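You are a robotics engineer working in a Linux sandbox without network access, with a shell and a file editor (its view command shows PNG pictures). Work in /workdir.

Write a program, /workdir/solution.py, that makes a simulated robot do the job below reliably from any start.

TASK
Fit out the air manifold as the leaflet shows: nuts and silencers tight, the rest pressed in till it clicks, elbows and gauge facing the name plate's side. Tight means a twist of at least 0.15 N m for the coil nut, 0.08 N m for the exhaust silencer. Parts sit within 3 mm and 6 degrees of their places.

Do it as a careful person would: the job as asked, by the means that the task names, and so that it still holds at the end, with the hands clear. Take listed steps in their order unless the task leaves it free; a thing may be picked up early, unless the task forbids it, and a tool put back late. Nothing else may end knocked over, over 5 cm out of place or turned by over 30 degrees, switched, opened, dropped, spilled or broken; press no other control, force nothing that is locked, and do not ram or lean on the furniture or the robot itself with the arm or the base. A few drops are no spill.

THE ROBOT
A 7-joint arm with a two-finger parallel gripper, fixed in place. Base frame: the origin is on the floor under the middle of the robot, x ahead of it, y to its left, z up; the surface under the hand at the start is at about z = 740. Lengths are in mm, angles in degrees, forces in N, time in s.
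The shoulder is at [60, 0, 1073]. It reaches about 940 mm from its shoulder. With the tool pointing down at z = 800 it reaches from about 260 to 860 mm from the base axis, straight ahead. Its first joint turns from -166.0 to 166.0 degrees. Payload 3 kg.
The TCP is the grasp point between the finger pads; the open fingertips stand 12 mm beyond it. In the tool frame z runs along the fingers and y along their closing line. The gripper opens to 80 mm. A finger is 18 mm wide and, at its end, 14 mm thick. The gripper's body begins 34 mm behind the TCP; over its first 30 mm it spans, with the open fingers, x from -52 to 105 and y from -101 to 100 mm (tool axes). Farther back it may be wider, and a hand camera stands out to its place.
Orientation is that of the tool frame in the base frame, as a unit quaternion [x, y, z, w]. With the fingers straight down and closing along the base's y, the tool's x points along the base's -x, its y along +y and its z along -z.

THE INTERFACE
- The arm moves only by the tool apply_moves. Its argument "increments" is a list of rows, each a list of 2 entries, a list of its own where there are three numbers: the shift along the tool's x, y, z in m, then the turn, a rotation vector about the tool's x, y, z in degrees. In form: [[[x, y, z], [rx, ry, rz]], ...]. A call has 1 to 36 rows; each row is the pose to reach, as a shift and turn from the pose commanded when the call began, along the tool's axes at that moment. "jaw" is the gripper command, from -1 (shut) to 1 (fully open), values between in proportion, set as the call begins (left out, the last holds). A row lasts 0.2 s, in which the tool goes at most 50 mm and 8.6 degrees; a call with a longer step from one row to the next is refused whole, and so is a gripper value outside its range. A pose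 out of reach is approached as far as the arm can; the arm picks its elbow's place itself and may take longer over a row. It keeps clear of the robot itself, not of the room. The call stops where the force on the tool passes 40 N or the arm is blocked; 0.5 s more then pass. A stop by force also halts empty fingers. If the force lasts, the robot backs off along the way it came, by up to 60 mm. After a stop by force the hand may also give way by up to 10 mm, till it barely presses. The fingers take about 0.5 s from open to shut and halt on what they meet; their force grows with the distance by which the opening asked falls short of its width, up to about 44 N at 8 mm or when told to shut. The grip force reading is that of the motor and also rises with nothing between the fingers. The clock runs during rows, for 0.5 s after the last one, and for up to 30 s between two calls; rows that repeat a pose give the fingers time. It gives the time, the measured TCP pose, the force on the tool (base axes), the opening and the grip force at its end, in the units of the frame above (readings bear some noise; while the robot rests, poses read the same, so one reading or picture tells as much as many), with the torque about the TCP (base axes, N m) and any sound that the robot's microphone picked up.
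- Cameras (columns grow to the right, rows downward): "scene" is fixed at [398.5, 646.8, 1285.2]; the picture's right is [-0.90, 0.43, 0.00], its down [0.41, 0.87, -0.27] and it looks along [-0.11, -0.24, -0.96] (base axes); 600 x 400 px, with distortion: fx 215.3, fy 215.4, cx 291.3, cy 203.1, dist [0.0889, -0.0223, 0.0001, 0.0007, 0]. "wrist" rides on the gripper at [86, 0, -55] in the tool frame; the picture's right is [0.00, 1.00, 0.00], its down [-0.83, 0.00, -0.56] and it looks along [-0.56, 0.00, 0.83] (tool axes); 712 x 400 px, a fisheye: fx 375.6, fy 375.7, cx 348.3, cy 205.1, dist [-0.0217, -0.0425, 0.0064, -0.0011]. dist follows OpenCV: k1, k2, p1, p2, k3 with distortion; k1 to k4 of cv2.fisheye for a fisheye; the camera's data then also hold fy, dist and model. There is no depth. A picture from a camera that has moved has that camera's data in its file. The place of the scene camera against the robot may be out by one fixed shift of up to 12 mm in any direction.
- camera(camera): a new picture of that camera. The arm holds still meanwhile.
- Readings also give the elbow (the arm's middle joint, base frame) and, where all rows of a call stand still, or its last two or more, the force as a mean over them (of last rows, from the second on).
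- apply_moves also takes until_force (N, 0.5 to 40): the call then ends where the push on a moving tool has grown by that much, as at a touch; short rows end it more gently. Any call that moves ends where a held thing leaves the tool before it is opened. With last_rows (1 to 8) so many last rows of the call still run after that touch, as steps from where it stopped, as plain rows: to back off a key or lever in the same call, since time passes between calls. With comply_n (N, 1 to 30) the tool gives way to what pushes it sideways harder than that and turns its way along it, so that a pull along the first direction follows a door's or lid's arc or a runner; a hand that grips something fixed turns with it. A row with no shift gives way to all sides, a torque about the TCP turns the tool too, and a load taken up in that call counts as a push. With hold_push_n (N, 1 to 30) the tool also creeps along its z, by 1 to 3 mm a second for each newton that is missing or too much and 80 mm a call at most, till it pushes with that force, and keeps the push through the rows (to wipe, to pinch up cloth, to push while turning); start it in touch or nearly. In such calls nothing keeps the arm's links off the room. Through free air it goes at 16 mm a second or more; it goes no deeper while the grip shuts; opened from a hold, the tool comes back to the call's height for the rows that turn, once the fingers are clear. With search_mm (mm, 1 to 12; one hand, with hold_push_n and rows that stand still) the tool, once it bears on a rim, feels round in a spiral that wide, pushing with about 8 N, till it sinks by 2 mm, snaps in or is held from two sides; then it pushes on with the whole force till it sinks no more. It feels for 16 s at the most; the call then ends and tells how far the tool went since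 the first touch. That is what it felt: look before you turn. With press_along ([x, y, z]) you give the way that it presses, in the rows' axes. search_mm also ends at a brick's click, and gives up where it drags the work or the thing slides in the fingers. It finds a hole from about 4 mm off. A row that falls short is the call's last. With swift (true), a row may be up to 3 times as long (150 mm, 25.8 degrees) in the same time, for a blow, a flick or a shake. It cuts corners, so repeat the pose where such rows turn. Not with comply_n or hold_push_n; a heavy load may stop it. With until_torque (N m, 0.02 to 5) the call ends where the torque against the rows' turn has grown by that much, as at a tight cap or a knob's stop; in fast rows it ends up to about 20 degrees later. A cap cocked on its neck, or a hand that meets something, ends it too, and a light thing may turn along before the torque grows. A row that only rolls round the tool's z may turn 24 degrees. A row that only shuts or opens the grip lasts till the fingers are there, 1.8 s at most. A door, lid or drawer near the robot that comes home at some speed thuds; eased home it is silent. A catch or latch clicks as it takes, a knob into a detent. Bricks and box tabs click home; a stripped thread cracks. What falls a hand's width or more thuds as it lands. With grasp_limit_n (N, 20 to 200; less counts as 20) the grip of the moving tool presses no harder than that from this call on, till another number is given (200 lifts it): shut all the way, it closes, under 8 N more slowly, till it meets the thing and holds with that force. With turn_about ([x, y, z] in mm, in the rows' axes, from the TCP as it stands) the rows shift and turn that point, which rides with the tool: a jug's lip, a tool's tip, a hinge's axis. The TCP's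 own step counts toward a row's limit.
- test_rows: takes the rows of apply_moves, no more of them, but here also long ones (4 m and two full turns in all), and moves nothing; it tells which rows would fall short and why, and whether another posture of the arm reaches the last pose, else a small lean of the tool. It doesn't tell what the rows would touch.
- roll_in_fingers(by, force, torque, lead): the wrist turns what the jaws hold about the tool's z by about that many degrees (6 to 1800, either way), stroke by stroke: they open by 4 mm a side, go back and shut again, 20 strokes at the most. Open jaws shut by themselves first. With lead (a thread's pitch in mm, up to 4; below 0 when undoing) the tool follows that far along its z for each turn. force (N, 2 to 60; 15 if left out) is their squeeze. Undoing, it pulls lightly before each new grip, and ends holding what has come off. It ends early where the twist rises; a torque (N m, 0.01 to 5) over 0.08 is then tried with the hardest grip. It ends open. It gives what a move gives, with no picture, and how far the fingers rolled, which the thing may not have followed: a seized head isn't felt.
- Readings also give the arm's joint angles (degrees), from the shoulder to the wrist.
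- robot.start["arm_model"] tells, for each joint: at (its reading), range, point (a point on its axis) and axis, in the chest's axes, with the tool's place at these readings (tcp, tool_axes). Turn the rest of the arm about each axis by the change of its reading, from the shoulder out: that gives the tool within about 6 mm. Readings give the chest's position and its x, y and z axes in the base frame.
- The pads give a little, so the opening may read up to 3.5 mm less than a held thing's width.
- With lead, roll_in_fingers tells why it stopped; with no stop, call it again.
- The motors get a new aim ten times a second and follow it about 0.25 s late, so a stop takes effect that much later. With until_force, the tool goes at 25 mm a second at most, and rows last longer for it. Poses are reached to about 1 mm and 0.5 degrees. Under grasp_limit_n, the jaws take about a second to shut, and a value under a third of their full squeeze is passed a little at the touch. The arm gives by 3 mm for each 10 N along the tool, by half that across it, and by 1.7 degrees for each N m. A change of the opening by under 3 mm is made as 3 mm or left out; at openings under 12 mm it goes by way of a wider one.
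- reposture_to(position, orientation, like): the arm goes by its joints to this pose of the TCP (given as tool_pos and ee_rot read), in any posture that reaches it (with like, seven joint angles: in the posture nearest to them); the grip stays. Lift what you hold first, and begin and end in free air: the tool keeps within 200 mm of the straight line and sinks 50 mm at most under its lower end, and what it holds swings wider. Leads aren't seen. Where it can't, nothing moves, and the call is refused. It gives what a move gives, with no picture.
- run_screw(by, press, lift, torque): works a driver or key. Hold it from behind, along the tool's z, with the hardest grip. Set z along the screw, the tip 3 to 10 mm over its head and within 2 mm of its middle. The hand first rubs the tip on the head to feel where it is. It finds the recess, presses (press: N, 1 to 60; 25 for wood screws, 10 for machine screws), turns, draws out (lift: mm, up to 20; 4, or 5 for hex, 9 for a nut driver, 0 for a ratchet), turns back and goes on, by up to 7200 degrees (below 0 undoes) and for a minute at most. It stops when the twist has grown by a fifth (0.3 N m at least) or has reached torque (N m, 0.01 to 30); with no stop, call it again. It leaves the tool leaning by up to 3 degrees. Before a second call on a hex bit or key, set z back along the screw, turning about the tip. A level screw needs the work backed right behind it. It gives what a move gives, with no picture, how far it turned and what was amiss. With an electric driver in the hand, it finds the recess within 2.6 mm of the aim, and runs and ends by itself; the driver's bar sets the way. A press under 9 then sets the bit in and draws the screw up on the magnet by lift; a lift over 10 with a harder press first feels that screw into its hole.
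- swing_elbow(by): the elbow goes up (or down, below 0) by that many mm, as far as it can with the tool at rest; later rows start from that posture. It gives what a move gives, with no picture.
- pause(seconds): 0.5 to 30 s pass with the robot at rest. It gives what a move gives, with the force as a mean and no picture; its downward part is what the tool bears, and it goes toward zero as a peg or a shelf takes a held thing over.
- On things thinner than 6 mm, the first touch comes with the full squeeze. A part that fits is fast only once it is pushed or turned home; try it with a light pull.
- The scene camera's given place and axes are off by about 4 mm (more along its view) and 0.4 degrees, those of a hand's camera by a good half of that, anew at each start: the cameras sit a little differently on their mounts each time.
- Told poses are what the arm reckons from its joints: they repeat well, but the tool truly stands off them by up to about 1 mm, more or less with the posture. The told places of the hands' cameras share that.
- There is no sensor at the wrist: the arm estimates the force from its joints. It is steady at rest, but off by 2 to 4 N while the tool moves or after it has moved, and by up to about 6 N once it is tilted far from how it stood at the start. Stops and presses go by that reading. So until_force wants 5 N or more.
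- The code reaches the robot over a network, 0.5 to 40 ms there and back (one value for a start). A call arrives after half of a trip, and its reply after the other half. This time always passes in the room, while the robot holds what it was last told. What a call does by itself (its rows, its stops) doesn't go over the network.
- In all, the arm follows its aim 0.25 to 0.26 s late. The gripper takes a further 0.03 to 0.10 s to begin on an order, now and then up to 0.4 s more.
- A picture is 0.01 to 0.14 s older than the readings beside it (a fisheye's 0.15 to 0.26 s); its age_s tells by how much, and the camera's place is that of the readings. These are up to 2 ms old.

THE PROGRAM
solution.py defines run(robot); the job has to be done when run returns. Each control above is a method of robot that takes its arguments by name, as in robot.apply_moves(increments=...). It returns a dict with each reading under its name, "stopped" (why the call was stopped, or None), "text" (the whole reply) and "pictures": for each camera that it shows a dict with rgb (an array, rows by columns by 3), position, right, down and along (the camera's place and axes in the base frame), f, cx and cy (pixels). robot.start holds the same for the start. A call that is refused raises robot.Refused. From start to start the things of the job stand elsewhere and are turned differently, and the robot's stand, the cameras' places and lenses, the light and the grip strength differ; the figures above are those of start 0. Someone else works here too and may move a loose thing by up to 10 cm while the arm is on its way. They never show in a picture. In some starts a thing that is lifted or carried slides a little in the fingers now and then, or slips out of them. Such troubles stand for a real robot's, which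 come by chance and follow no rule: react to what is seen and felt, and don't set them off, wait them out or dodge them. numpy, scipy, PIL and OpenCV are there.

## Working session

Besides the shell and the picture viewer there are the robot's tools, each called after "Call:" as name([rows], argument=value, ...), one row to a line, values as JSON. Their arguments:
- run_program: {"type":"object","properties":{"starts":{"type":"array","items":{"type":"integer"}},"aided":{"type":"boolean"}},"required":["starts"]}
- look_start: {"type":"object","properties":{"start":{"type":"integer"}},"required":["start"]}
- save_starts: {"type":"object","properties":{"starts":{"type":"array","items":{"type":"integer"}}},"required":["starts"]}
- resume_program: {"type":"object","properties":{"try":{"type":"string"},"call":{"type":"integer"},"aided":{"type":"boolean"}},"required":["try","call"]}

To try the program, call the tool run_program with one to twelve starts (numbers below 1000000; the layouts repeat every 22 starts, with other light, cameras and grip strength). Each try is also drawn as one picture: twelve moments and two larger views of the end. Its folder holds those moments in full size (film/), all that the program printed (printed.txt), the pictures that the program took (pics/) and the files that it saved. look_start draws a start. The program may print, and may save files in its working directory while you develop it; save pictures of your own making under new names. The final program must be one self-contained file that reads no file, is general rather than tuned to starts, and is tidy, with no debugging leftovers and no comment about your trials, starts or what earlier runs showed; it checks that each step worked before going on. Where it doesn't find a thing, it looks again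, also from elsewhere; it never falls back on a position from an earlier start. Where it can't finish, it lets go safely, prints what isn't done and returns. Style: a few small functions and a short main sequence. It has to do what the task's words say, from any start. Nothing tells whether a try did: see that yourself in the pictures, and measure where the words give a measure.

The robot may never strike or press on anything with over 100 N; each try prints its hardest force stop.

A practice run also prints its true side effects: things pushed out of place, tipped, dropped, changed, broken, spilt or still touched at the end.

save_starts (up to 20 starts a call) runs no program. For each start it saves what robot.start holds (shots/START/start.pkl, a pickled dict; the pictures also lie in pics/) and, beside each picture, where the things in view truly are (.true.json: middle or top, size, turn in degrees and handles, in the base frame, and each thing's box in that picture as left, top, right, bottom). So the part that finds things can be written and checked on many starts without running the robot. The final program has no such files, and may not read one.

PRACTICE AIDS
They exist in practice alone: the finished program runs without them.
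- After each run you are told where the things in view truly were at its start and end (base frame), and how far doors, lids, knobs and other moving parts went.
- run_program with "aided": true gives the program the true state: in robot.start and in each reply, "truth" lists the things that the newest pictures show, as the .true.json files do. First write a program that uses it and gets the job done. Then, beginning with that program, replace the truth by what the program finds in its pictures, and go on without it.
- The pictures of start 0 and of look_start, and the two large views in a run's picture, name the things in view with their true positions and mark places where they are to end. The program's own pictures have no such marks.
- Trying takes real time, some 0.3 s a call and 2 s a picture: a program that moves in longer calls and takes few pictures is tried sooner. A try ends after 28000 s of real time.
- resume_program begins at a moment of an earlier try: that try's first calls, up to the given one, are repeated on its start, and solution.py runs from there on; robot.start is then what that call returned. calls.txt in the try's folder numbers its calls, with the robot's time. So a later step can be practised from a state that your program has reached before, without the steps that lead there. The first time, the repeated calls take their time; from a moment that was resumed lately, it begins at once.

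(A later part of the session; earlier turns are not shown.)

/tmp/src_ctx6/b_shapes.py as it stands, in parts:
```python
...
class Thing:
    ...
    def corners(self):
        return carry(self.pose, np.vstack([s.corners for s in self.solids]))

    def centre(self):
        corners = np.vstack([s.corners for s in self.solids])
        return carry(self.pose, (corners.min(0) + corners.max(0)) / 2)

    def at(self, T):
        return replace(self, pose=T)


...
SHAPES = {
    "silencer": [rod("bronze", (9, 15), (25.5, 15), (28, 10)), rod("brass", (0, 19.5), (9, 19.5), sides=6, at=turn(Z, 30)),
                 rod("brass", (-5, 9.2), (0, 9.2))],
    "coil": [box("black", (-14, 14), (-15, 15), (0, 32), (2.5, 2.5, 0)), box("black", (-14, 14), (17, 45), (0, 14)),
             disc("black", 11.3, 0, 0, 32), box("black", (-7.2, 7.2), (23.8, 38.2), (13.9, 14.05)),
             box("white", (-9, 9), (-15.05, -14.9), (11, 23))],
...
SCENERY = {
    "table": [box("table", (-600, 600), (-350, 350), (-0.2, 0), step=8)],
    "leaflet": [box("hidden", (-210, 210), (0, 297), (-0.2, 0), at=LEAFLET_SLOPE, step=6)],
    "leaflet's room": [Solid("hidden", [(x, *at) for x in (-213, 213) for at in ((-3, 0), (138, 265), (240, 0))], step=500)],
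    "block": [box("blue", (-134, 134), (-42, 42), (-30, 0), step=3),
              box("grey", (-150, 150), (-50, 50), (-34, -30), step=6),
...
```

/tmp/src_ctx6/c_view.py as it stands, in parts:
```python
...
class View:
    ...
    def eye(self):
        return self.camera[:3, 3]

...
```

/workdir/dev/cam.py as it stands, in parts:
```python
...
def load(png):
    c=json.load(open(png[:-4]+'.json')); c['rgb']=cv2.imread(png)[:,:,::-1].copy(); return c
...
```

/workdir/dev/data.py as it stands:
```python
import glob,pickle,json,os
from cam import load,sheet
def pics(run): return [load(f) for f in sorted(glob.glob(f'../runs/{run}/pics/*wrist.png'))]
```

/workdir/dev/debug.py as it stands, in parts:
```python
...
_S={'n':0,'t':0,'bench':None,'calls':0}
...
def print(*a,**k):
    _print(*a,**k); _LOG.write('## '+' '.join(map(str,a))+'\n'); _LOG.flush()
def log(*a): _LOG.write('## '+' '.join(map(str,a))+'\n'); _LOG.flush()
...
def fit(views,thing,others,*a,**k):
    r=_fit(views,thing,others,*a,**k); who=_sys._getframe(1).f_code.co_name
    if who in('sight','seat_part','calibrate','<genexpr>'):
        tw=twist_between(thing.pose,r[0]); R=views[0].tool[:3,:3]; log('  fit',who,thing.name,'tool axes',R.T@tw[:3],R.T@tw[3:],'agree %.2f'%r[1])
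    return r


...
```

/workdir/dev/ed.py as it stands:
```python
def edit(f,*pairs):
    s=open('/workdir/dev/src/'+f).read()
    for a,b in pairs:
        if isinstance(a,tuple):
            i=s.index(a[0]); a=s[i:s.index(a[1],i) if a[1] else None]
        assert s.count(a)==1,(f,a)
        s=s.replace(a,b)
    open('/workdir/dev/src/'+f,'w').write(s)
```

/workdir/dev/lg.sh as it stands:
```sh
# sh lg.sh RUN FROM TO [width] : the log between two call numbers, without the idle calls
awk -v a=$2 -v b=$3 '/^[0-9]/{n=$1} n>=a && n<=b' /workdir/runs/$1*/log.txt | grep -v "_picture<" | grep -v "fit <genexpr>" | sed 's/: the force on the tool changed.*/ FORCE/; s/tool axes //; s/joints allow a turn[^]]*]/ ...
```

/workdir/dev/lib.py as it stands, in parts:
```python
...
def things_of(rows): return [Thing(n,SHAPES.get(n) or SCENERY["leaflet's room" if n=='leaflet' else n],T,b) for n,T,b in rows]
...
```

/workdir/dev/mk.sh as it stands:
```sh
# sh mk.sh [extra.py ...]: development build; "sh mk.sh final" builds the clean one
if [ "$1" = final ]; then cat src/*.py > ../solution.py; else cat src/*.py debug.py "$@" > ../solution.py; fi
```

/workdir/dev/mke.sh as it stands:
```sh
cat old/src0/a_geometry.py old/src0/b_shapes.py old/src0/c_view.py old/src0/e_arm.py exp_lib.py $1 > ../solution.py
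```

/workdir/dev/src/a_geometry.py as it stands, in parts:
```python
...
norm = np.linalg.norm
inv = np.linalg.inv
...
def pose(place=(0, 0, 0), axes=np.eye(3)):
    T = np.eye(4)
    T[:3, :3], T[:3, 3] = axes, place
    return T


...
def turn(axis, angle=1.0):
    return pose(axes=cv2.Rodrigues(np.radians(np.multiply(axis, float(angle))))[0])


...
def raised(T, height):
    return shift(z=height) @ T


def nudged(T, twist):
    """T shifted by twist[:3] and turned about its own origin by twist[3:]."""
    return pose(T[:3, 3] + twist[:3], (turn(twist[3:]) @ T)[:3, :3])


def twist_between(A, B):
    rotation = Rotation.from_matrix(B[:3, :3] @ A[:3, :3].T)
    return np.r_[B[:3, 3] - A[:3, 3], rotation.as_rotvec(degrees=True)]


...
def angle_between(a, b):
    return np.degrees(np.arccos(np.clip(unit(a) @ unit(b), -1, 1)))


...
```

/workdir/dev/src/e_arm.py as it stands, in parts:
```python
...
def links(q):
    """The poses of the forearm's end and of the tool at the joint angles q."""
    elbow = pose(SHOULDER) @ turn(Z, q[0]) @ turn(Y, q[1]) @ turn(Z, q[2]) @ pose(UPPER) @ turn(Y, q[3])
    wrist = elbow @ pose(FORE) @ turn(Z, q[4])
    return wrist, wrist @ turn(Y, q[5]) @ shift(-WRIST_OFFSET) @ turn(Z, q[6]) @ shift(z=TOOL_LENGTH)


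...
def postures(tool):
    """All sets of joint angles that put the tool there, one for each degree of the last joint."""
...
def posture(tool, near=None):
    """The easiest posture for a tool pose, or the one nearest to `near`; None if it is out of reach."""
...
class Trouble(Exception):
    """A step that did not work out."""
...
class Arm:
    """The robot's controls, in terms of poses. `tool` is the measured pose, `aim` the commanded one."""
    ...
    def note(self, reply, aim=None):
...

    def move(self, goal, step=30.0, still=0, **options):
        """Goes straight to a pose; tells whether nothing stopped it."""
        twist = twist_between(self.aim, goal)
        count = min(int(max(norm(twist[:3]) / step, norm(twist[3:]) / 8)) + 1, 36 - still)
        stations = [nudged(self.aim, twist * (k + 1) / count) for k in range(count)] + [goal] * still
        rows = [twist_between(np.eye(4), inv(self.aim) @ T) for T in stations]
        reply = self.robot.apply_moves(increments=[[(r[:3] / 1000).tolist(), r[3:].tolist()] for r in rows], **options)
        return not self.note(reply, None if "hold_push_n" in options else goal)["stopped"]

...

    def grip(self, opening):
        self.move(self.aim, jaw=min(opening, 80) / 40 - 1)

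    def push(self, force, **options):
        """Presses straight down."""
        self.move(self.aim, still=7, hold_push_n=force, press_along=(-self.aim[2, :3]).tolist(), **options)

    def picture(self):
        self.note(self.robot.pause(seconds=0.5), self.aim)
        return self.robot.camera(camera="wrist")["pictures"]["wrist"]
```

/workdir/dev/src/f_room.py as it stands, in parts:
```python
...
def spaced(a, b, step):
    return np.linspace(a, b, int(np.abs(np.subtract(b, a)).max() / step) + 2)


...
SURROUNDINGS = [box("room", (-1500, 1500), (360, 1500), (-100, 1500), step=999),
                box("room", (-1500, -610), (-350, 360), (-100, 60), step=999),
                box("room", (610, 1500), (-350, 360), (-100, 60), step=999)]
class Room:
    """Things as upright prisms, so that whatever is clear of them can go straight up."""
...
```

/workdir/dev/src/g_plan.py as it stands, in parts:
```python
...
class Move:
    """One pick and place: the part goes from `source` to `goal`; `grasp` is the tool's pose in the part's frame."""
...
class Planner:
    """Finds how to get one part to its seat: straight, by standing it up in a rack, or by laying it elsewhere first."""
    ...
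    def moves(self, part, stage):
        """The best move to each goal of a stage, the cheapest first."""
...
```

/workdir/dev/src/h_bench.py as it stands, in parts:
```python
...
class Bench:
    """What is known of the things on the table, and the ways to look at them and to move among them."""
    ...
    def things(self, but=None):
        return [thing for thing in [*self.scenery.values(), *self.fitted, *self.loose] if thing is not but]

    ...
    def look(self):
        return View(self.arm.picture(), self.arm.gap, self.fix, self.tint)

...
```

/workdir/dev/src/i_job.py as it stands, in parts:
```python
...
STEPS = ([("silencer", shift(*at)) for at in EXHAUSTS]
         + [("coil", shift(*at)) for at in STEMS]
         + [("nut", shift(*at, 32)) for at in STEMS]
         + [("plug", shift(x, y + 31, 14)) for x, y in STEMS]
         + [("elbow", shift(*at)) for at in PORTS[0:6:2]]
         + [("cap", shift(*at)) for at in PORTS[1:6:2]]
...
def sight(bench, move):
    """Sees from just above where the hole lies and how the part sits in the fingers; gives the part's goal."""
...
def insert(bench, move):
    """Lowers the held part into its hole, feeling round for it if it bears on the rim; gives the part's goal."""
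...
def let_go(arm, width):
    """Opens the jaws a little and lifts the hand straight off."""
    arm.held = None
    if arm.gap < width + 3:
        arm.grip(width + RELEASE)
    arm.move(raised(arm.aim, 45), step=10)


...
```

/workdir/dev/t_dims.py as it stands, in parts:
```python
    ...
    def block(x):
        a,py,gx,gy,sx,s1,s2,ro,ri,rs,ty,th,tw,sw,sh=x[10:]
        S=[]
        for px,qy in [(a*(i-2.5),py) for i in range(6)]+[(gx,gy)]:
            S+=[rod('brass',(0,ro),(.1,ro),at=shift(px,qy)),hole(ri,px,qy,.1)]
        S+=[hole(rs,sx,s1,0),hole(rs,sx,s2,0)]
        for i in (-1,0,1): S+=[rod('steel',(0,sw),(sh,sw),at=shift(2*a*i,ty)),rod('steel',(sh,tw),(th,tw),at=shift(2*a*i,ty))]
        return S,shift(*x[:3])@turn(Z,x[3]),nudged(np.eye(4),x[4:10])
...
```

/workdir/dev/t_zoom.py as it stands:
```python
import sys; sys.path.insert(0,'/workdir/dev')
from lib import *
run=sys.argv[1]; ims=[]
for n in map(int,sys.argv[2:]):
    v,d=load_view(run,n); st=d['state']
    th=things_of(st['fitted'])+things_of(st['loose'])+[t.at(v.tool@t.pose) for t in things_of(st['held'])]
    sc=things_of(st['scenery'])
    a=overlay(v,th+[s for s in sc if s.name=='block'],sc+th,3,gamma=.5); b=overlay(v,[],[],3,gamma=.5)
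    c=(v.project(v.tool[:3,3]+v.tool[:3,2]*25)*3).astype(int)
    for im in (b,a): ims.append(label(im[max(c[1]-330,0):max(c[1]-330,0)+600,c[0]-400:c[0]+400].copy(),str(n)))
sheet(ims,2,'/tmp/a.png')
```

```bash
cd /workdir/dev; sh lg.sh 017_start68 630 660; grep -n "found no way" -B8 ../runs/017_start66/log.txt | cut -c1-200 | head -40; python3 - <<'E'
import pickle
for n in (654,):
    d=pickle.load(open(f'../runs/017_start68/v{n:04d}.pkl','rb')); print(d['state']['joints'])
d=pickle.load(open('../runs/017_start68/final.pkl','rb')); print(d['joints'],d['tool'])
E
```

```text
## picture 631 seat_part
##   fit seat_part plug [-0.1 -0.2 -0.6] [-0.8 -0.7  0. ] agree 0.57
##   presence seat_part plug [0.65, 0.71]
## MOVE plug [399.6  86.1 753. ] -> plug rack [ 585.2 -242.   756. ] w 31 lean 25 -65 cost 15.9 cpu 104
632 t1758.5 move<go_straight<travel [608.5, 119.0, 890.8] F[-0.6, 0.8, -2.3] gap 30.6 q7 13 
633 t1759.5 move<grip<travel [608.7, 119.0, 890.6] F[0.3, 1.5, -1.8] gap 70.6 q7 13 
634 t1761.9 swing<travel<take [541.0, 147.2, 866.7] F[0.6, -0.2, 0.8] gap 70.6 q7 -51 
635 t1764.2 swing<travel<take [393.2, 84.7, 850.0] F[1.1, 1.8, -1.4] gap 70.6 q7 -109 
636 t1766.7 move<go_straight<travel [393.2, 84.6, 801.9] F[0.9, -0.7, -2.3] gap 70.6 q7 -104 
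## picture 638 take
##   make_out plug [399.6  86.1 740. ] -> ('same', ([ 0. , -1. ,  0. ,  0. ,  0. ,  0.1]))
639 t1769.9 move<take<take [393.6, 83.7, 801.9] F[0.7, 1.0, -1.7] gap 40.6 q7 -104 
640 t1772.2 move<take<take [392.9, 83.1, 756.7] F[0.2, 0.8, -1.6] gap 40.6 q7 -102 
641 t1773.2 move<grip<take [392.8, 83.1, 756.7] F[0.7, 0.1, -0.7] gap 30.6 q7 -102 
642 t1774.9 move<go_straight<travel [393.3, 83.6, 850.2] F[-0.6, -0.6, -1.2] gap 0.0 q7 -110  | stopped in row 5: the held thing left the tool
## Trying again: the plug slipped out of the fingers.
643 t1776.2 move<grip<travel [393.4, 83.6, 850.1] F[-0.7, -0.7, -1.2] gap 79.6 q7 -110 
644 t1778.5 swing<travel<look_down_at [439.5, 105.0, 840.1] F[0.7, -1.7, -0.4] gap 79.6 q7 -39 
645 t1780.9 swing<travel<look_down_at [395.2, 43.9, 885.2] F[1.5, 0.6, 0.2] gap 79.6 q7 30 
## picture 647 look_down_at
##   found plug [385.4 -17.1 755.3] [-0. -1.  0.]
## MOVE plug [385.4 -17.1 755.3] -> plug rack [ 585.2 -242.   756. ] w 26 lean 30 -60 cost 5.4 cpu 108
648 t1785.3 move<grip<travel [395.3, 44.1, 885.2] F[1.6, 0.7, 0.2] gap 65.5 q7 30 
649 t1787.8 swing<travel<take [393.8, -55.9, 852.8] F[0.2, 0.2, -1.7] gap 65.5 q7 -45 
650 t1790.3 swing<travel<take [424.8, -54.7, 838.2] F[1.1, 0.2, -1.5] gap 65.5 q7 -120 
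651 t1792.7 swing<travel<take [376.1, -12.1, 805.9] F[0.7, 0.7, -1.4] gap 65.5 q7 -195 
## picture 653 take
##   make_out plug [385.4 -17.1 740. ] -> ('same', ([-1.1,  0.7, -0. , -0. , -0. ,  0.5]))
654 t1795.9 move<take<take [375.1, -12.2, 805.8] F[1.3, -0.3, -2.2] gap 35.5 q7 -194 
655 t1798.4 move<take<take [375.5, -12.4, 761.7] F[0.5, 1.6, -0.9] gap 35.5 q7 -183 
656 t1799.3 move<grip<take [375.5, -12.4, 761.7] F[0.6, 1.6, -0.9] gap 26.1 q7 -183 
657 t1801.3 move<go_straight<travel [375.1, -11.8, 850.1] F[-0.3, 0.5, -2.7] gap 26.0 q7 -208 
## Trying again: it found no way there; nothing moved.
## Trying again: it found no way there; nothing moved.
## Trying again: it found no way there; nothing moved.
## Trying again: it found no way there; nothing moved.
## Trying again: it found no way there; nothing moved.
## Trying again: it found no way there; nothing moved.
## Trying again: it found no way there; nothing moved.
## Trying again: it found no way there; nothing moved.
## Trying again: it found no way there; nothing moved.
## Trying again: it found no way there; nothing moved.
## Trying again: it found no way there; nothing moved.
## Trying again: it found no way there; nothing moved.
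## Stopped: the plug could not be fitted. Not fitted: plug, plug, elbow, elbow, elbow, cap, cap, cap, gauge.
## Letting go here: it found no way there; nothing moved.
658 t1807.7 move<grip<let_go [375.1, -11.8, 850.1] F[-0.3, 0.6, -2.3] gap 30.9 q7 -208 
659 t1809.2 move<let_go<withdraw [374.8, -12.1, 895.0] F[0.3, 1.3, -1.3] gap 30.9 q7 -210 
660 t1810.3 move<withdraw<run [374.6, -11.9, 975.3] F[0.7, 1.0, -2.3] gap 30.9 q7 -195 
## end t 1810.3 cpu 114 calls 661
1444-1133 t2711.3 swing<travel<take [584.3, 35.9, 801.7] F[-0.4, 4.1, 0.4] gap 71.1 q7 -115 
1445-1134 t2712.3 _picture<look<take [584.4, 36.0, 801.7] F[-0.6, 4.2, 0.5] gap 71.1 q7 -114 
1446-## picture 1135 take
1447-##   make_out plug [588.2  41.2 740. ] -> ('same', array([ 0. ,  0. ,  0. ,  0. ,  0. , -0.3]))
1448-1136 t2714.1 move<take<take [584.3, 36.0, 801.7] F[-0.2, 2.8, 1.5] gap 41.0 q7 -114 joints allow a turn about the tool's z of: [230.0, -210.0]
1449-1137 t2716.4 move<take<take [584.5, 35.7, 755.9] F[0.0, 3.2, 0.3] gap 41.0 q7 -125 joints allow a turn about the tool's z of: [240.0, -210.0]
1450-1138 t2717.3 move<grip<take [584.6, 35.7, 756.0] F[0.2, 3.0, 0.6] gap 30.8 q7 -125 joints allow a turn about the tool's z of: [240.0, -210.0]
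1451-1139 t2718.9 move<go_straight<travel [583.9, 36.0, 849.4] F[0.3, 2.8, 0.4] gap 30.8 q7 -103 joints allow a turn about the tool's z of: [220.0, -200.0]
1452:## Trying again: it found no way there; nothing moved.Traceback (most recent call last):
  File "<stdin>", line 3, in <module>
FileNotFoundError: [Errno 2] No such file or directory: '../runs/017_start68/v0654.pkl'
```

```bash
cd /workdir/dev; sh lg.sh 017_start66 1139 1150; python3 - <<'E'
from lib import *
for r,n in (('017_start68',653),('017_start66',1135)):
    d=pickle.load(open(f'../runs/{r}/v{n:04d}.pkl','rb')); st=d['state']; print(st['joints'], posture(st['tool']), posture(st['tool'],st['joints']))
    T=st['tool']
    for dz in (-45,0,45,90): print(dz, posture(raised(T,dz)), len(postures(raised(T,dz))))
E
grep -c "went off\|slipped" ../runs/017_*/log.txt; grep -B3 "slipped" ../runs/017_*/log.txt | grep "gap 0\|gap [0-3]\.[0-9] " | cut -c1-220
```

```text
1139 t2718.9 move<go_straight<travel [583.9, 36.0, 849.4] F[0.3, 2.8, 0.4] gap 30.8 q7 -103 
## Trying again: it found no way there; nothing moved.
## Stopped: the plug could not be fitted. Not fitted: plug, plug, elbow, elbow, elbow, cap, cap, cap, gauge.
1140 t2721.9 swing<travel<lay_down [654.3, 55.2, 802.1] F[0.7, 0.6, 0.5] gap 30.6 q7 -167 
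1141 t2723.6 move<go_straight<travel [654.8, 55.1, 772.1] F[-1.1, 0.3, -0.3] gap 30.6 q7 -167 
1142 t2725.3 move<lay_down<free_the_hand [654.3, 54.8, 756.4] F[0.5, 1.7, -0.6] gap 30.6 q7 -167 
1143 t2726.5 move<grip<let_go [654.3, 54.8, 756.5] F[1.3, 1.8, 0.3] gap 35.5 q7 -167 
1144 t2728.0 move<let_go<lay_down [654.2, 55.2, 801.8] F[-0.3, 1.5, 1.5] gap 35.5 q7 -167 
1145 t2729.1 move<withdraw<run [654.5, 55.2, 882.7] F[-0.1, 0.3, -0.2] gap 35.5 q7 -166 
## end t 2729.1 cpu 215 calls 1146
[   7.6    4.9  -11.3  161.5 -144.2   17.6 -194.5] [   4.8    4.8   -8.6  161.6 -143.9   17.8 -195. ] [   4.8    4.8   -8.6  161.6 -143.9   17.8 -195. ]
-45 [  -0.7   15.2   -0.8  158.5 -150.2   24.5 -186. ] 284
0 [   4.8    4.8   -8.6  161.6 -143.9   17.8 -195. ] 256
45 [ -45.9   -7.3   40.3  163.5 -136.9    8.6 -203. ] 230
90 [ -52.9  -20.2   49.1  161.1 -142.9   -5.4 -192. ] 222
[   3.    24.5    3.7  132.6   76.5   15.2 -114.5] [   5.7   24.5    1.   132.4   77.8   16.1 -115. ] [   5.7   24.5    1.   132.4   77.8   16.1 -115. ]
-45 [   1.1   32.     5.9  128.    86.    13.3 -125. ] 454
0 [   5.7   24.5    1.   132.4   77.8   16.1 -115. ] 377
45 [   5.2   17.3    0.8  136.2   66.7   17.5 -104. ] 301
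90 [  2.6  10.3   2.3 139.   55.2  19.9 -93. ] 224
../runs/017_start66/log.txt:5
../runs/017_start68/log.txt:2
../runs/017_start72/log.txt:0
../runs/017_start80/log.txt:2
../runs/017_start66/log.txt-595 t1730.5 move<go_straight<travel [753.6, 216.2, 817.8] F[1.5, 3.8, 0.0] gap 0.0 q7 18 joints allow a turn about the tool's z of: [120.0, -250.0] | stopped in row 3: the held thing left the 
../runs/017_start66/log.txt-945 t2356.4 move<go_straight<travel [584.4, 84.1, 849.5] F[1.3, 2.4, -0.2] gap 0.0 q7 -157 joints allow a turn about the tool's z of: [320.0, -90.0] | stopped in row 5: the held thing left the
../runs/017_start66/log.txt-960 t2387.3 swing<travel<lay_down [514.2, 484.8, 802.3] F[0.7, 3.7, -1.1] gap 0.0 q7 -9 stopped: the held thing left the tool; the commanded pose is now the measured one
../runs/017_start66/log.txt-1034 t2527.2 move<go_straight<travel [522.3, 68.5, 850.1] F[0.8, 0.9, 0.4] gap 0.0 q7 -160 joints allow a turn about the tool's z of: [320.0, -50.0] | stopped in row 5: the held thing left the
../runs/017_start66/log.txt-1126 t2696.4 move<go_straight<travel [593.8, 54.8, 790.3] F[-0.9, 1.0, 9.2] gap 0.0 q7 -123 joints allow a turn about the tool's z of: [290.0, -120.0] | stopped in row 7: the force on the tool
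../runs/017_start68/log.txt-336 t762.7 move<go_straight<travel [477.8, 141.5, 842.2] F[0.4, 0.3, -1.2] gap 0.0 q7 13 joints allow a turn about the tool's z of: [110.0, -260.0] | stopped in row 5: the held thing left the 
../runs/017_start68/log.txt-642 t1774.9 move<go_straight<travel [393.3, 83.6, 850.2] F[-0.6, -0.6, -1.2] gap 0.0 q7 -110 joints allow a turn about the tool's z of: [260.0, -150.0] | stopped in row 5: the held thing left 
../runs/017_start80/log.txt-582 t1691.7 move<go_straight<travel [485.4, 309.7, 839.0] F[-0.7, -1.2, 0.0] gap 0.0 q7 18 joints allow a turn about the tool's z of: [140.0, -270.0] | stopped in row 5: the held thing left th
../runs/017_start80/log.txt-595 t1714.1 move<go_straight<travel [510.4, 340.9, 823.7] F[0.1, 0.4, 1.3] gap 0.0 q7 -169 joints allow a turn about the tool's z of: [310.0, -80.0] | stopped in row 4: the held thing left the
```

```bash
cd /workdir/dev; grep "^## MOVE" ../runs/017_start66/log.txt | tail -1; cat > /tmp/r.py <<'E'
import sys; sys.path.insert(0,'/workdir/dev')
from lib import *
for r,n,rise,holes in (('017_start68',653,45,0),('017_start66',1135,48,0)):
    d=pickle.load(open(f'../runs/{r}/v{n:04d}.pkl','rb')); st=d['state']
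    sc={t.name:t for t in things_of(st['scenery'])}; fitted=things_of(st['fitted']); loose=things_of(st['loose'])
    part=min(loose,key=lambda p:norm(p.centre()-st['tool'][:3,3]))
    others=[*sc.values()]+fitted+[p for p in loose if p is not part]
    room=Room(others+[Thing("room", SURROUNDINGS, sc["table"].pose)])
    P=Planner(part,sc['block'].pose@STEPS[len(fitted)][1],room,sc,lambda:0)
    ms=[m for m in P.moves(part,'rack') if angle_between((m.source@m.grasp)[:3,2],st['tool'][:3,2])<3 and angle_between((m.source@m.grasp)[:3,0],st['tool'][:3,0])<5]
    q0=posture(raised(st['tool'],rise),st['joints'] if r[-2:]=='66' else np.array([-20,-5,20,163,-137,8,-205]))
    for m in ms[:2]:
        g=raised(m.goal@m.grasp,18); held=part.at(inv(m.grasp))
        way=room.way(q0,posture(g),26,held.corners())
        print(r,m.goal[:3,3]); 
        for a,b in zip(way,way[1:]):
            count = int(abs((b - a) / (60, 60, 60, 60, 80, 80, 170)).max()) + 1
            for q in np.linspace(a,b,count+1): print('  ',q,links(q)[1][:3,3],links(q)[1][:3,2].round(2).tolist())
E
python3 /tmp/r.py
```

```text
## MOVE plug [588.2  41.2 752.9] -> plug rack [753.4 216.6 756. ] w 31 lean 25 -65 cost 14.1 cpu 213
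017_start68 [ 585.2 -118.   756. ]
   [ -39.9   -6.9   33.8  163.9 -135.7    9.2 -205. ] [376.3 -12.2 851. ] [0.45, -0.22, -0.86]
   [-30.5  24.4  16.8 119.9 -57.2  57.2 -93.5] [ 572.1 -224.6  869.5] [-0.2, -0.58, -0.79]
   [-21.2  55.7  -0.2  75.9  21.2 105.2  18. ] [ 587.  -119.9  813.5] [-0.61, 0.61, -0.5]
017_start68 [ 585.2 -242.   756. ]
   [ -39.9   -6.9   33.8  163.9 -135.7    9.2 -205. ] [376.3 -12.2 851. ] [0.45, -0.22, -0.86]
   [ -40.4   10.8   23.4  139.   -76.9   36.4 -125.3] [ 533.8 -186.1  887. ] [0.13, -0.59, -0.8]
   [-40.8  28.5  13.1 114.1 -18.1  63.6 -45.7] [ 502.4 -270.7  838.2] [-0.43, 0.04, -0.9]
   [-41.3  46.3   2.8  89.1  40.7  90.8  34. ] [ 585.2 -244.6  850. ] [-0.0, 0.87, -0.5]
```

```bash
cd /workdir/dev; sed -i 's/<3 and angle_between((m.source@m.grasp)\[:3,0\],st\[.tool.\]\[:3,0\])<5/<12/; s/ms\[:2\]/ms[:3]/' /tmp/r.py; sed -i "s/(('017_start68',653,45,0),('017_start66',1135,48,0))/(('017_start66',1135,48,0),)/" /tmp/r.py; python3 /tmp/r.py;  sh lg.sh 017_start66 1100 1139
```

```text
017_start66 [753.4 216.6 756. ]
   [   3.9   16.8    2.1  136.5   65.5   17.4 -103. ] [584.4  36.  849.7] [0.29, 0.31, -0.91]
   [ 3.1 50.8  3.3 83.4 68.4 64.5 52. ] [755.9 212.7 850. ] [-0.0, 0.87, -0.5]
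017_start66 [709.5 260.4 756. ]
   [   3.9   16.8    2.1  136.5   65.5   17.4 -103. ] [584.4  36.  849.7] [0.29, 0.31, -0.91]
   [ 2.2 45.3 10.2 94.2 69.7 56.8 49. ] [712.  256.5 850. ] [-0.0, 0.87, -0.5]
017_start66 [797.3 172.9 756. ]
   [   3.9   16.8    2.1  136.5   65.5   17.4 -103. ] [584.4  36.  849.7] [0.29, 0.31, -0.91]
   [  1.4  37.8   2.8 102.9  64.4  43.6 -23. ] [726.9 120.8 845.4] [0.19, 0.66, -0.73]
   [-1.  58.8  3.5 69.2 63.3 69.9 57. ] [799.8 169.  850. ] [-0.0, 0.87, -0.5]
1100 t2645.8 swing<travel<lay_down [590.4, 57.0, 850.1] F[0.1, 2.2, 0.4] gap 26.0 q7 41 
1101 t2649.8 move<go_straight<travel [590.4, 56.3, 782.0] F[-0.2, 1.3, -0.4] gap 26.0 q7 39 
1102 t2651.5 move<lay_down<free_the_hand [590.4, 56.3, 768.1] F[-0.5, 1.3, 4.3] gap 26.0 q7 39 
1103 t2652.4 move<grip<let_go [590.1, 56.7, 767.1] F[0.1, 1.4, 0.3] gap 31.0 q7 39 
1104 t2654.0 move<let_go<lay_down [589.6, 56.6, 812.5] F[1.0, 1.1, 0.6] gap 31.0 q7 40 
1105 t2655.3 move<grip<travel [589.6, 56.6, 812.2] F[0.9, 1.1, 0.6] gap 79.4 q7 40 
1106 t2657.3 swing<travel<look_down_at [631.7, 55.3, 864.9] F[0.8, 0.6, 0.3] gap 79.4 q7 4 
## picture 1108 look_down_at
##   make_out plug [591.6  55.2 740. ] -> ('plug', ([590.6,  56.9, 757.1]), ([-0.,  0.,  1.]))
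## MOVE plug [590.6  56.9 757.1] -> block [457.8 408.9 788.1] w 26 lean 0 0 cost 4.7 cpu 208
1109 t2660.4 move<grip<travel [631.8, 55.4, 864.8] F[0.9, 0.7, 0.3] gap 65.5 q7 5 
1110 t2662.4 swing<travel<take [588.2, 59.1, 813.4] F[0.9, 1.4, 1.1] gap 65.5 q7 47 
## picture 1112 take
##   make_out plug [590.6  56.9 740. ] -> ('same', ([ 0.7, -0.7,  0. ,  0. ,  0. , -0.3]))
1113 t2665.2 move<take<take [589.2, 58.2, 813.6] F[2.3, 2.1, -0.1] gap 35.5 q7 46 
1114 t2667.5 move<take<take [588.9, 58.4, 768.3] F[1.9, 1.7, 1.6] gap 35.5 q7 46 
1115 t2668.4 move<grip<take [588.9, 58.4, 768.2] F[1.9, 1.7, 1.7] gap 26.0 q7 46 
1116 t2670.1 move<go_straight<travel [588.3, 58.5, 850.2] F[-0.5, 1.7, 0.2] gap 26.0 q7 47 
1117 t2672.8 swing<travel<insert [458.7, 408.3, 870.3] F[1.6, 2.3, 1.4] gap 26.0 q7 -2 
1118 t2675.8 move<go_straight<travel [457.7, 409.3, 827.0] F[0.4, 2.7, 0.3] gap 26.0 q7 -1 
## picture 1120 sight
##   fit sight block [ 1.2 -0.6  0.1] [-0.  -0.   0.2] agree 0.67
1121 t2677.8 move<insert<seat_part [459.3, 408.6, 819.7] F[1.7, 1.4, -1.3] gap 26.0 q7 -1 
1122 t2679.2 move<insert<seat_part [459.7, 409.7, 815.2] F[0.5, 3.5, 2.5] gap 26.0 q7 -1  | stopped in row 4 FORCE
1123 t2687.3 move<push<insert [460.0, 409.8, 812.8] F[0.4, 3.3, 1.3] gap 26.0 q7 -3  | went: [0.7, 0.5, -1.6] | stopped in row 8: it sank and bears again, or is held from two sides
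## Trying again: the plug did not go into its hole.
1124 t2689.1 move<go_straight<travel [460.1, 409.3, 868.6] F[1.8, 1.3, -1.0] gap 26.0 q7 -3 
1125 t2692.9 swing<travel<lay_down [592.9, 54.7, 850.2] F[2.3, 2.5, 0.1] gap 26.0 q7 -125 
1126 t2696.4 move<go_straight<travel [593.8, 54.8, 790.3] F[-0.9, 1.0, 9.2] gap 0.0 q7 -123  | stopped in row 7 FORCE
## Trying again: the plug slipped out of the fingers.
1127 t2697.3 move<go_straight<travel [592.3, 54.9, 795.6] F[2.0, 1.8, -0.4] gap 0.0 q7 -123 
1128 t2698.5 move<grip<travel [592.4, 54.9, 795.7] F[2.1, 1.7, -0.1] gap 80.0 q7 -123 
1129 t2703.0 swing<travel<look_down_at [635.6, 24.5, 885.8] F[-1.1, -0.1, 2.4] gap 80.0 q7 39 
## picture 1131 look_down_at
##   found plug [588.2  41.2 752.9] [ 1.  0. -0.]
## MOVE plug [588.2  41.2 752.9] -> plug rack [753.4 216.6 756. ] w 31 lean 25 -65 cost 14.1 cpu 213
1132 t2707.0 move<grip<travel [635.9, 24.4, 885.6] F[-1.7, 2.0, 2.2] gap 71.1 q7 39 
1133 t2711.3 swing<travel<take [584.3, 35.9, 801.7] F[-0.4, 4.1, 0.4] gap 71.1 q7 -115 
## picture 1135 take
##   make_out plug [588.2  41.2 740. ] -> ('same', ([ 0. ,  0. ,  0. ,  0. ,  0. , -0.3]))
1136 t2714.1 move<take<take [584.3, 36.0, 801.7] F[-0.2, 2.8, 1.5] gap 41.0 q7 -114 
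1137 t2716.4 move<take<take [584.5, 35.7, 755.9] F[0.0, 3.2, 0.3] gap 41.0 q7 -125 
1138 t2717.3 move<grip<take [584.6, 35.7, 756.0] F[0.2, 3.0, 0.6] gap 30.8 q7 -125 
1139 t2718.9 move<go_straight<travel [583.9, 36.0, 849.4] F[0.3, 2.8, 0.4] gap 30.8 q7 -103 
## Trying again: it found no way there; nothing moved.
## Stopped: the plug could not be fitted. Not fitted: plug, plug, elbow, elbow, elbow, cap, cap, cap, gauge.
```

```bash
cd /workdir/dev
cat > x_restore.py <<'E'


def restore(robot,run,n):
    st=_pk.load(open(f'/workdir/runs/{run}/v{n:04d}.pkl','rb'))['state']
    th=lambda rows:[Thing(n,SHAPES.get(n) or SCENERY["leaflet's room" if n=='leaflet' else n],T,b) for n,T,b in rows]
    _S['calls']=n-1
    bench=Bench(Arm(robot))
    bench.scenery={t.name:t for t in th(st['scenery'])}; bench.fitted=th(st['fitted']); bench.loose=th(st['loose'])
    bench.arm.held=(th(st['held'])+[None])[0]
    bench.fix,bench.tint,bench.spots,bench.doubt=st['fix'],st['tint'],st['spots'],st['doubt']
    return bench
E
cat > x_plug.py <<'E'


def run(robot):
    bench=restore(robot,'017_start72',666); arm=bench.arm; block=bench.scenery['block']
    move=Move(0,arm.held,None,None,26,block.pose@STEPS[9][1],block)
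    goal=sight(bench,move); tool=goal@inv(arm.held.pose)
    print('seated tool',tool[:3,3])
    for off in ((0,0),(1,0),(-1,0),(0,1),(0,-1),(2,0),(-2,0),(0,2),(0,-2),(0,0)):
        T=pose(goal[:3,:3]@(*off,0))@tool
        arm.move(raised(T,14),still=1); arm.move(raised(T,9),still=1); out=[]
        for f in (5,9,13):
            arm.push(f); out.append((goal[:3,:3].T@(arm.tool[:3,3]-tool[:3,3])).round(1).tolist())
        print(off,out,arm.heard)
        if 'snap' in arm.heard: return
        arm.move(raised(arm.aim,12))
    arm.move(raised(tool,9),still=1)
    for f in (18,22,26,30):
        arm.push(f); print(f,(goal[:3,:3].T@(arm.tool[:3,3]-tool[:3,3])).round(1).tolist(),arm.heard)
        if 'snap' in arm.heard: break
    let_go(arm,26); bench.look()
E
sh mk.sh x_restore.py x_plug.py
```

```text
(no output)
```

Call:
resume_program(try="017_start72", call=665, aided=true)

```text
start 72: the program ran to its end; ended at 1930 s after 71 calls; force stops 0; side effects: none; picture: runs/018_start72/film.png
truly, at the start (base frame, mm): manifold block middle [473.0, 433.0, 777.0], turned -38.0 degrees; solenoid coil middle [385.0, 126.0, 756.0], turned 6.0 degrees; solenoid coil middle [689.0, 309.0, 756.0], turned -112.0 degrees; solenoid coil middle [665.0, 17.0, 756.0], turned 79.0 degrees; coil nut middle [529.0, 90.0, 746.0], turned 177.0 degrees; coil plug middle [494.0, -2.0, 753.0], turned -58.0 degrees; elbow fitting middle [207.0, 470.0, 747.0], turned -99.0 degrees; blanking cap middle [69.0, 504.0, 747.0], turned -22.0 degrees; coil nut middle [822.0, 316.0, 746.0], turned 67.0 degrees; coil plug middle [386.0, 301.0, 753.0], turned 13.0 degrees; elbow fitting middle [220.0, 806.0, 747.0], turned 97.0 degrees; blanking cap middle [283.0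, 440.0, 747.0], turned -143.0 degrees; coil nut middle [463.0, 291.0, 746.0], turned -102.0 degrees; coil plug middle [675.0, 103.0, 753.0], turned -49.0 degrees; elbow fitting middle [403.0, 350.0, 747.0], turned -132.0 degrees; blanking cap middle [229.0, 251.0, 747.0], turned 21.0 degrees
truly, at the end (base frame, mm): manifold block middle [473.0, 432.0, 777.0], turned -38.0 degrees; solenoid coil middle [541.0, 415.0, 790.0], turned -39.0 degrees; solenoid coil middle [441.0, 494.0, 790.0], turned -39.0 degrees; solenoid coil middle [491.0, 455.0, 790.0], turned -38.0 degrees; coil nut middle [481.0, 443.0, 812.0], turned -60.0 degrees; coil plug middle [503.0, 470.0, 798.0], turned -38.0 degrees; elbow fitting middle [207.0, 470.0, 747.0], turned -99.0 degrees; blanking cap middle [69.0, 504.0, 747.0], turned -22.0 degrees; coil nut middle [531.0, 403.0, 812.0], turned 173.0 degrees; coil plug middle [447.0, 587.0, 753.0], turned 83.0 degrees; elbow fitting middle [220.0, 806.0, 747.0], turned 97.0 degrees; blanking cap middle [283.0, 440.0, 747.0], turned -143.0 degrees; coil nut middle [431.0, 482.0, 812.0], turned 34.0 degrees; coil plug middle [675.0, 103.0, 753.0], turned -49.0 degrees; elbow fitting middle [403.0, 350.0, 747.0], turned -132.0 degrees; blanking cap middle [229.0, 251.0, 747.0], turned 21.0 degrees
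seated tool [449.9 506.  809.5]
(0, 0) [[-0.2, 0.8, 7.4], [-0.2, 0.8, 7.4], [-0.1, 0.8, 7.4]] 
(1, 0) [[0.8, 0.2, 7.0], [0.8, 0.2, 7.0], [0.7, 0.1, 7.0]] 
(-1, 0) [[-0.8, 0.6, 7.3], [-0.8, 0.6, 7.3], [-0.8, 0.6, 7.3]] 
(0, 1) [[-0.1, 1.1, 7.5], [-0.1, 1.1, 7.5], [-0.1, 1.1, 7.4]] 
(0, -1) [[-0.4, -0.8, 6.8], [-0.3, -0.6, 6.8], [-0.3, -0.6, 6.8]] 
(2, 0) [[1.9, 0.5, 7.2], [1.9, 0.5, 7.1], [1.8, 0.6, 7.1]] 
(-2, 0) [[-1.8, 0.4, 8.3], [-1.8, 0.5, 8.3], [-1.7, 0.6, 8.3]] 
(0, 2) [[-0.3, 2.5, 8.1], [-0.2, 2.8, 8.1], [-0.3, 2.9, 8.1]] 
(0, -2) [[-0.2, -1.1, 6.6], [0.2, -0.8, 6.2], [0.4, -0.8, 5.9]] 
(0, 0) [[-0.2, 0.9, 7.1], [-0.2, 0.9, 7.1], [-0.2, 0.9, 7.1]] 
18 [0.1, 1.0, 7.2] 
22 [0.1, 1.0, 7.1] 
26 [-0.0, 0.9, 7.0] 
30 [-0.1, 1.0, 6.9]
```

```bash
cd /workdir/dev; sed 's/joints allow a turn[^]]*]//' ../runs/018_start72/log.txt | cut -c1-170 | head -60
```

```text
665 t1825.3 __init__<restore<run [450.3, 507.1, 827.5] F[1.9, 0.8, 0.4] gap 25.4 q7 1 
666 t1826.3 _picture<look<sight [450.3, 507.1, 827.6] F[1.6, 0.7, 0.4] gap 25.4 q7 1 
## picture 667 sight
##   fit <genexpr> plug tool axes [-0.1  0.1  0.3] [-0.1  0.2 -0.1] agree 0.72
##   fit <genexpr> plug tool axes [-0.2  0.  -1.1] [-0.   0.8  0. ] agree 0.34
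##   fit <genexpr> plug tool axes [0.  0.1 1.3] [-0.   0.9  0. ] agree 0.26
##   fit <genexpr> plug tool axes [-0.3  0.1  1.3] [-0.1 -0.8  0. ] agree 0.32
##   fit sight block tool axes [ 1.5 -0.3 -0.2] [-0.  -0.   0.2] agree 0.64
## seated tool [449.9 506.  809.5]
668 t1827.4 move<run<<module> [450.2, 506.1, 823.4] F[1.5, 0.7, -0.1] gap 25.4 q7 1 
669 t1828.3 move<run<<module> [450.1, 506.3, 818.4] F[1.8, -0.9, -0.1] gap 25.4 q7 1 
670 t1830.4 move<push<run [450.3, 506.7, 816.9] F[2.1, -1.3, 4.6] gap 25.4 q7 1 
671 t1832.5 move<push<run [450.3, 506.7, 816.9] F[-0.7, -2.7, 8.9] gap 25.4 q7 1 
672 t1834.6 move<push<run [450.4, 506.7, 816.9] F[-0.8, -3.3, 13.3] gap 25.4 q7 1 
## (0, 0) [[-0.2, 0.8, 7.4], [-0.2, 0.8, 7.4], [-0.1, 0.8, 7.4]] 
673 t1835.4 move<run<<module> [449.8, 506.6, 823.0] F[1.7, 0.6, -0.8] gap 25.4 q7 1 
674 t1836.3 move<run<<module> [450.7, 505.3, 823.1] F[3.5, 0.1, -0.5] gap 25.4 q7 1 
675 t1837.2 move<run<<module> [450.7, 505.2, 819.0] F[3.0, 0.6, 0.7] gap 25.4 q7 1 
676 t1839.3 move<push<run [450.7, 505.6, 816.5] F[3.8, 1.2, 4.3] gap 25.4 q7 1 
677 t1841.4 move<push<run [450.7, 505.6, 816.5] F[2.4, -0.7, 9.0] gap 25.4 q7 1 
678 t1843.5 move<push<run [450.6, 505.6, 816.5] F[1.2, -2.1, 13.3] gap 25.4 q7 1 
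## (1, 0) [[0.8, 0.2, 7.0], [0.8, 0.2, 7.0], [0.7, 0.1, 7.0]] 
679 t1844.2 move<run<<module> [450.8, 504.9, 823.7] F[1.3, 1.3, 1.2] gap 25.4 q7 1 
680 t1845.2 move<run<<module> [449.4, 506.7, 823.8] F[2.0, -1.8, -0.2] gap 25.4 q7 1 
681 t1846.1 move<run<<module> [449.6, 506.8, 818.9] F[1.3, -2.3, 0.8] gap 25.4 q7 1 
682 t1848.2 move<push<run [449.7, 507.0, 816.8] F[-1.0, -1.8, 4.3] gap 25.4 q7 2 
683 t1850.3 move<push<run [449.7, 507.0, 816.8] F[-2.5, -3.2, 8.3] gap 25.4 q7 2 
684 t1852.4 move<push<run [449.7, 507.0, 816.8] F[-3.5, -4.6, 12.3] gap 25.4 q7 2 
## (-1, 0) [[-0.8, 0.6, 7.3], [-0.8, 0.6, 7.3], [-0.8, 0.6, 7.3]] 
685 t1853.2 move<run<<module> [449.4, 506.8, 821.8] F[0.6, 0.5, 1.3] gap 25.4 q7 2 
686 t1854.1 move<run<<module> [450.6, 506.6, 823.8] F[0.8, 0.6, 0.2] gap 25.4 q7 1 
687 t1855.0 move<run<<module> [450.5, 506.4, 818.4] F[1.6, 0.5, 1.5] gap 25.4 q7 1 
688 t1857.1 move<push<run [450.5, 506.9, 817.0] F[-0.6, -1.6, 4.3] gap 25.4 q7 2 
689 t1859.2 move<push<run [450.5, 506.9, 817.0] F[-2.3, -4.0, 10.3] gap 25.4 q7 2 
690 t1861.3 move<push<run [450.5, 506.9, 816.9] F[-3.6, -5.4, 14.4] gap 25.4 q7 2 
## (0, 1) [[-0.1, 1.1, 7.5], [-0.1, 1.1, 7.5], [-0.1, 1.1, 7.4]] 
691 t1862.0 move<run<<module> [450.3, 506.6, 822.0] F[1.1, -0.9, -0.8] gap 25.4 q7 2 
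692 t1863.0 move<run<<module> [449.1, 505.7, 824.1] F[1.3, -0.9, 0.2] gap 25.4 q7 1 
693 t1863.9 move<run<<module> [449.1, 505.9, 818.9] F[1.2, 0.7, -0.1] gap 25.4 q7 1 
694 t1866.0 move<push<run [449.2, 505.6, 816.3] F[1.9, -1.4, 5.3] gap 25.4 q7 1 
695 t1868.1 move<push<run [449.3, 505.7, 816.3] F[1.2, -2.8, 9.5] gap 25.4 q7 1 
696 t1870.2 move<push<run [449.3, 505.7, 816.3] F[0.9, -2.5, 12.7] gap 25.4 q7 1 
## (0, -1) [[-0.4, -0.8, 6.8], [-0.3, -0.6, 6.8], [-0.3, -0.6, 6.8]] 
697 t1870.9 move<run<<module> [449.2, 505.3, 821.7] F[1.0, -1.0, -0.1] gap 25.4 q7 1 
698 t1871.8 move<run<<module> [451.6, 505.2, 824.4] F[1.6, 0.4, -0.3] gap 25.4 q7 1 
699 t1872.8 move<run<<module> [451.4, 505.2, 819.1] F[1.3, -0.5, 2.3] gap 25.4 q7 1 
700 t1874.9 move<push<run [451.8, 505.2, 816.7] F[2.1, 0.5, 4.7] gap 25.4 q7 1 
701 t1877.0 move<push<run [451.7, 505.2, 816.6] F[1.6, 0.2, 7.3] gap 25.4 q7 1 
702 t1879.1 move<push<run [451.7, 505.3, 816.6] F[-0.7, -3.0, 12.7] gap 25.4 q7 1 
## (2, 0) [[1.9, 0.5, 7.2], [1.9, 0.5, 7.1], [1.8, 0.6, 7.1]] 
703 t1879.8 move<run<<module> [451.8, 505.1, 822.6] F[2.3, -1.0, -0.7] gap 25.4 q7 1 
704 t1880.7 move<run<<module> [448.6, 507.2, 824.1] F[3.3, -1.3, 0.3] gap 25.4 q7 2 
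705 t1881.7 move<run<<module> [448.3, 507.4, 818.8] F[1.5, -1.1, 0.6] gap 25.4 q7 2 
706 t1883.8 move<push<run [448.8, 507.4, 817.8] F[0.2, -1.8, 5.8] gap 25.4 q7 2 
707 t1885.9 move<push<run [448.9, 507.5, 817.8] F[0.5, -0.1, 9.0] gap 25.4 q7 1 
708 t1888.0 move<push<run [449.0, 507.5, 817.8] F[-0.1, -1.7, 12.8] gap 25.4 q7 1 
## (-2, 0) [[-1.8, 0.4, 8.3], [-1.8, 0.5, 8.3], [-1.7, 0.6, 8.3]] 
709 t1888.7 move<run<<module> [448.0, 506.9, 822.7] F[1.5, 1.1, -0.2] gap 25.4 q7 2 
710 t1889.6 move<run<<module> [451.4, 507.5, 823.9] F[1.7, -0.2, -1.8] gap 25.4 q7 2 
711 t1890.5 move<run<<module> [451.1, 507.6, 818.7] F[2.9, 0.9, 0.5] gap 25.4 q7 2 
```

```bash
cd /workdir/dev; python3 - <<'E'
from ed import edit
edit('e_arm.py',
(("    def move(self, goal","    def grip("),'''    def follow(self, stations, **options):
        """Goes through these poses, a row each."""
        rows = [twist_between(np.eye(4), inv(self.aim) @ T) for T in stations]
        return self.robot.apply_moves(increments=[[(r[:3] / 1000).tolist(), r[3:].tolist()] for r in rows], **options)

    def move(self, goal, step=30.0, still=0, **options):
        """Goes straight to a pose; tells whether nothing stopped it."""
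        twist = twist_between(self.aim, goal)
        count = min(int(max(norm(twist[:3]) / step, norm(twist[3:]) / 8)) + 1, 36 - still)
        stations = [nudged(self.aim, twist * (k + 1) / count) for k in range(count)] + [goal] * still
        return not self.note(self.follow(stations, **options), goal)["stopped"]

    def swing(self, joints):
        """Goes to a posture by the joints, in stages that stay close to the even way there; by rows if one is refused."""
        count = int(abs((joints - self.joints) / (60, 60, 60, 60, 80, 80, 170)).max()) + 1
        for q in np.linspace(self.joints, joints, count + 1)[1:]:
            T = links(q)[1]
            try:
                arrived = not self.note(self.robot.reposture_to(
                    position=T[:3, 3].tolist(), orientation=Rotation.from_matrix(T[:3, :3]).as_quat().tolist(),
                    like=q.tolist()), T)["stopped"]
            except self.robot.Refused:
                arrived = all(self.move(links(step)[1], step=15) for step in spaced(self.joints, q, 20)[1:])
            if not arrived:
                raise Trouble("the arm was stopped on its way")

'''),
(("    def push(self","    def picture("),'''    def push(self, force, wiggle=0.0, **options):
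        """Presses straight down, giving way to what has led the tool aside; a wiggle works a part down a chamfer."""
        middle = pose(np.r_[self.tool[:2, 3], self.aim[2, 3]], self.aim[:3, :3])
        circles = [pose(wiggle * min(1, 2.2 - a / 450) * turn(Z, a)[:3, 0]) @ middle for a in range(0, 990, 45) if wiggle]
        stations = circles + [middle] * 8 if "search_mm" not in options else [self.aim] * 8
        self.note(self.follow(stations, hold_push_n=force, press_along=(-self.aim[2, :3]).tolist(), **options), middle)

'''))
E
cat > x_plug.py <<'E'


def run(robot):
    bench=restore(robot,'017_start72',666); arm=bench.arm; block=bench.scenery['block']
    move=Move(0,arm.held,None,None,26,block.pose@STEPS[9][1],block)
    goal=sight(bench,move); tool=goal@inv(arm.held.pose)
    print('seated tool',tool[:3,3])
    rel=lambda:(goal[:3,:3].T@(arm.tool[:3,3]-tool[:3,3])).round(1).tolist()
    for off in ((0,0),(2,0),(-1,0.5),(0,1),(1,-3),(2.5,-2.5),(-1.5,-1),(0,0)):
        T=pose(goal[:3,:3]@(*off,0))@tool
        arm.swing(posture(raised(T,25),arm.joints)); arm.move(raised(T,13),still=1); arm.move(raised(T,-2),step=3,until_force=6); out=[rel()]
        for f in (10,10,10):
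            arm.push(f,1.5); out.append(rel())
            if out[-1][2]<5: break
        print(off,out,arm.heard)
        if 'snap' in arm.heard: return
        arm.move(raised(arm.aim,20))
        log('block',fit([bench.look()], block, bench.things(block), (1.5, 1.5, 0.7, 0.05, 0.05, 0.4), (6, 4, 2, 2))[0][:3,3]-block.pose[:3,3])
    arm.move(raised(tool,13),still=1); arm.move(raised(T,-2),step=3,until_force=6); arm.push(10,1.5)
    for f in (18,22,26,30):
        arm.push(f); print(f,rel(),arm.heard)
        if 'snap' in arm.heard: break
    let_go(arm,26); bench.look()
E
sh mk.sh x_restore.py x_plug.py
```

```text
(no output)
```

Call:
resume_program(try="017_start72", call=665)

```text
start 72: the program ran to its end; ended at 2038 s after 84 calls; force stops 0; side effects: none; picture: runs/019_start72/film.png
truly, at the start (base frame, mm): manifold block middle [473.0, 433.0, 777.0], turned -38.0 degrees; solenoid coil middle [385.0, 126.0, 756.0], turned 6.0 degrees; solenoid coil middle [689.0, 309.0, 756.0], turned -112.0 degrees; solenoid coil middle [665.0, 17.0, 756.0], turned 79.0 degrees; coil nut middle [529.0, 90.0, 746.0], turned 177.0 degrees; coil plug middle [494.0, -2.0, 753.0], turned -58.0 degrees; elbow fitting middle [207.0, 470.0, 747.0], turned -99.0 degrees; blanking cap middle [69.0, 504.0, 747.0], turned -22.0 degrees; coil nut middle [822.0, 316.0, 746.0], turned 67.0 degrees; coil plug middle [386.0, 301.0, 753.0], turned 13.0 degrees; elbow fitting middle [220.0, 806.0, 747.0], turned 97.0 degrees; blanking cap middle [283.0, 440.0, 747.0], turned -143.0 degrees; coil nut middle [463.0, 291.0, 746.0], turned -102.0 degrees; coil plug middle [675.0, 103.0, 753.0], turned -49.0 degrees; elbow fitting middle [403.0, 350.0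, 747.0], turned -132.0 degrees; blanking cap middle [229.0, 251.0, 747.0], turned 21.0 degrees
truly, at the end (base frame, mm): manifold block middle [473.0, 432.0, 777.0], turned -38.0 degrees; solenoid coil middle [541.0, 415.0, 790.0], turned -38.0 degrees; solenoid coil middle [441.0, 494.0, 790.0], turned -39.0 degrees; solenoid coil middle [491.0, 455.0, 790.0], turned -38.0 degrees; coil nut middle [481.0, 443.0, 812.0], turned -60.0 degrees; coil plug middle [503.0, 470.0, 798.0], turned -38.0 degrees; elbow fitting middle [207.0, 470.0, 747.0], turned -99.0 degrees; blanking cap middle [69.0, 504.0, 747.0], turned -22.0 degrees; coil nut middle [531.0, 403.0, 812.0], turned 173.0 degrees; coil plug middle [453.0, 511.0, 806.0], turned -39.0 degrees; elbow fitting middle [220.0, 806.0, 747.0], turned 97.0 degrees; blanking cap middle [283.0, 440.0, 747.0], turned -143.0 degrees; coil nut middle [431.0, 482.0, 812.0], turned 34.0 degrees; coil plug middle [675.0, 103.0, 753.0], turned -49.0 degrees; elbow fitting middle [403.0, 350.0, 747.0], turned -132.0 degrees; blanking cap middle [229.0, 251.0, 747.0], turned 21.0 degrees
seated tool [449.9 506.1 809.2]
(0, 0) [[0.3, 0.5, 7.9], [0.4, -0.2, 6.4], [0.5, -0.3, 6.3], [0.6, -0.3, 6.2]] 
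(2, 0) [[1.8, 0.5, 7.9], [1.2, 0.2, 6.7], [0.9, -0.0, 6.4], [0.9, -0.0, 6.4]] 
(-1, 0.5) [[-0.7, 0.9, 8.1], [-0.2, 0.3, 6.8], [0.1, 0.1, 6.4], [0.1, 0.1, 6.3]] 
(0, 1) [[0.2, 1.6, 8.0], [-0.2, 0.5, 6.9], [0.0, 0.2, 6.4], [0.0, 0.2, 6.0]] 
(1, -3) [[1.0, -3.1, 8.5], [0.9, -0.9, 6.5], [0.8, -0.8, 6.4], [0.6, -0.3, 5.3]] 
(2.5, -2.5) [[2.1, -2.6, 8.4], [1.2, -0.8, 6.4], [1.2, -0.8, 6.4], [1.3, -0.8, 6.3]] 
(-1.5, -1) [[-0.9, -0.8, 7.9], [0.2, 0.1, 6.1], [0.2, 0.1, 6.1], [0.2, 0.1, 6.2]] 
(0, 0) [[-0.3, 0.5, 7.4], [0.2, 0.3, 6.1], [0.6, -0.1, 4.7]] 
18 [0.3, 0.2, 6.1] 
22 [0.3, 0.2, 6.1] 
26 [0.3, 0.2, 6.1] 
30 [0.2, 0.3, 6.0]
```

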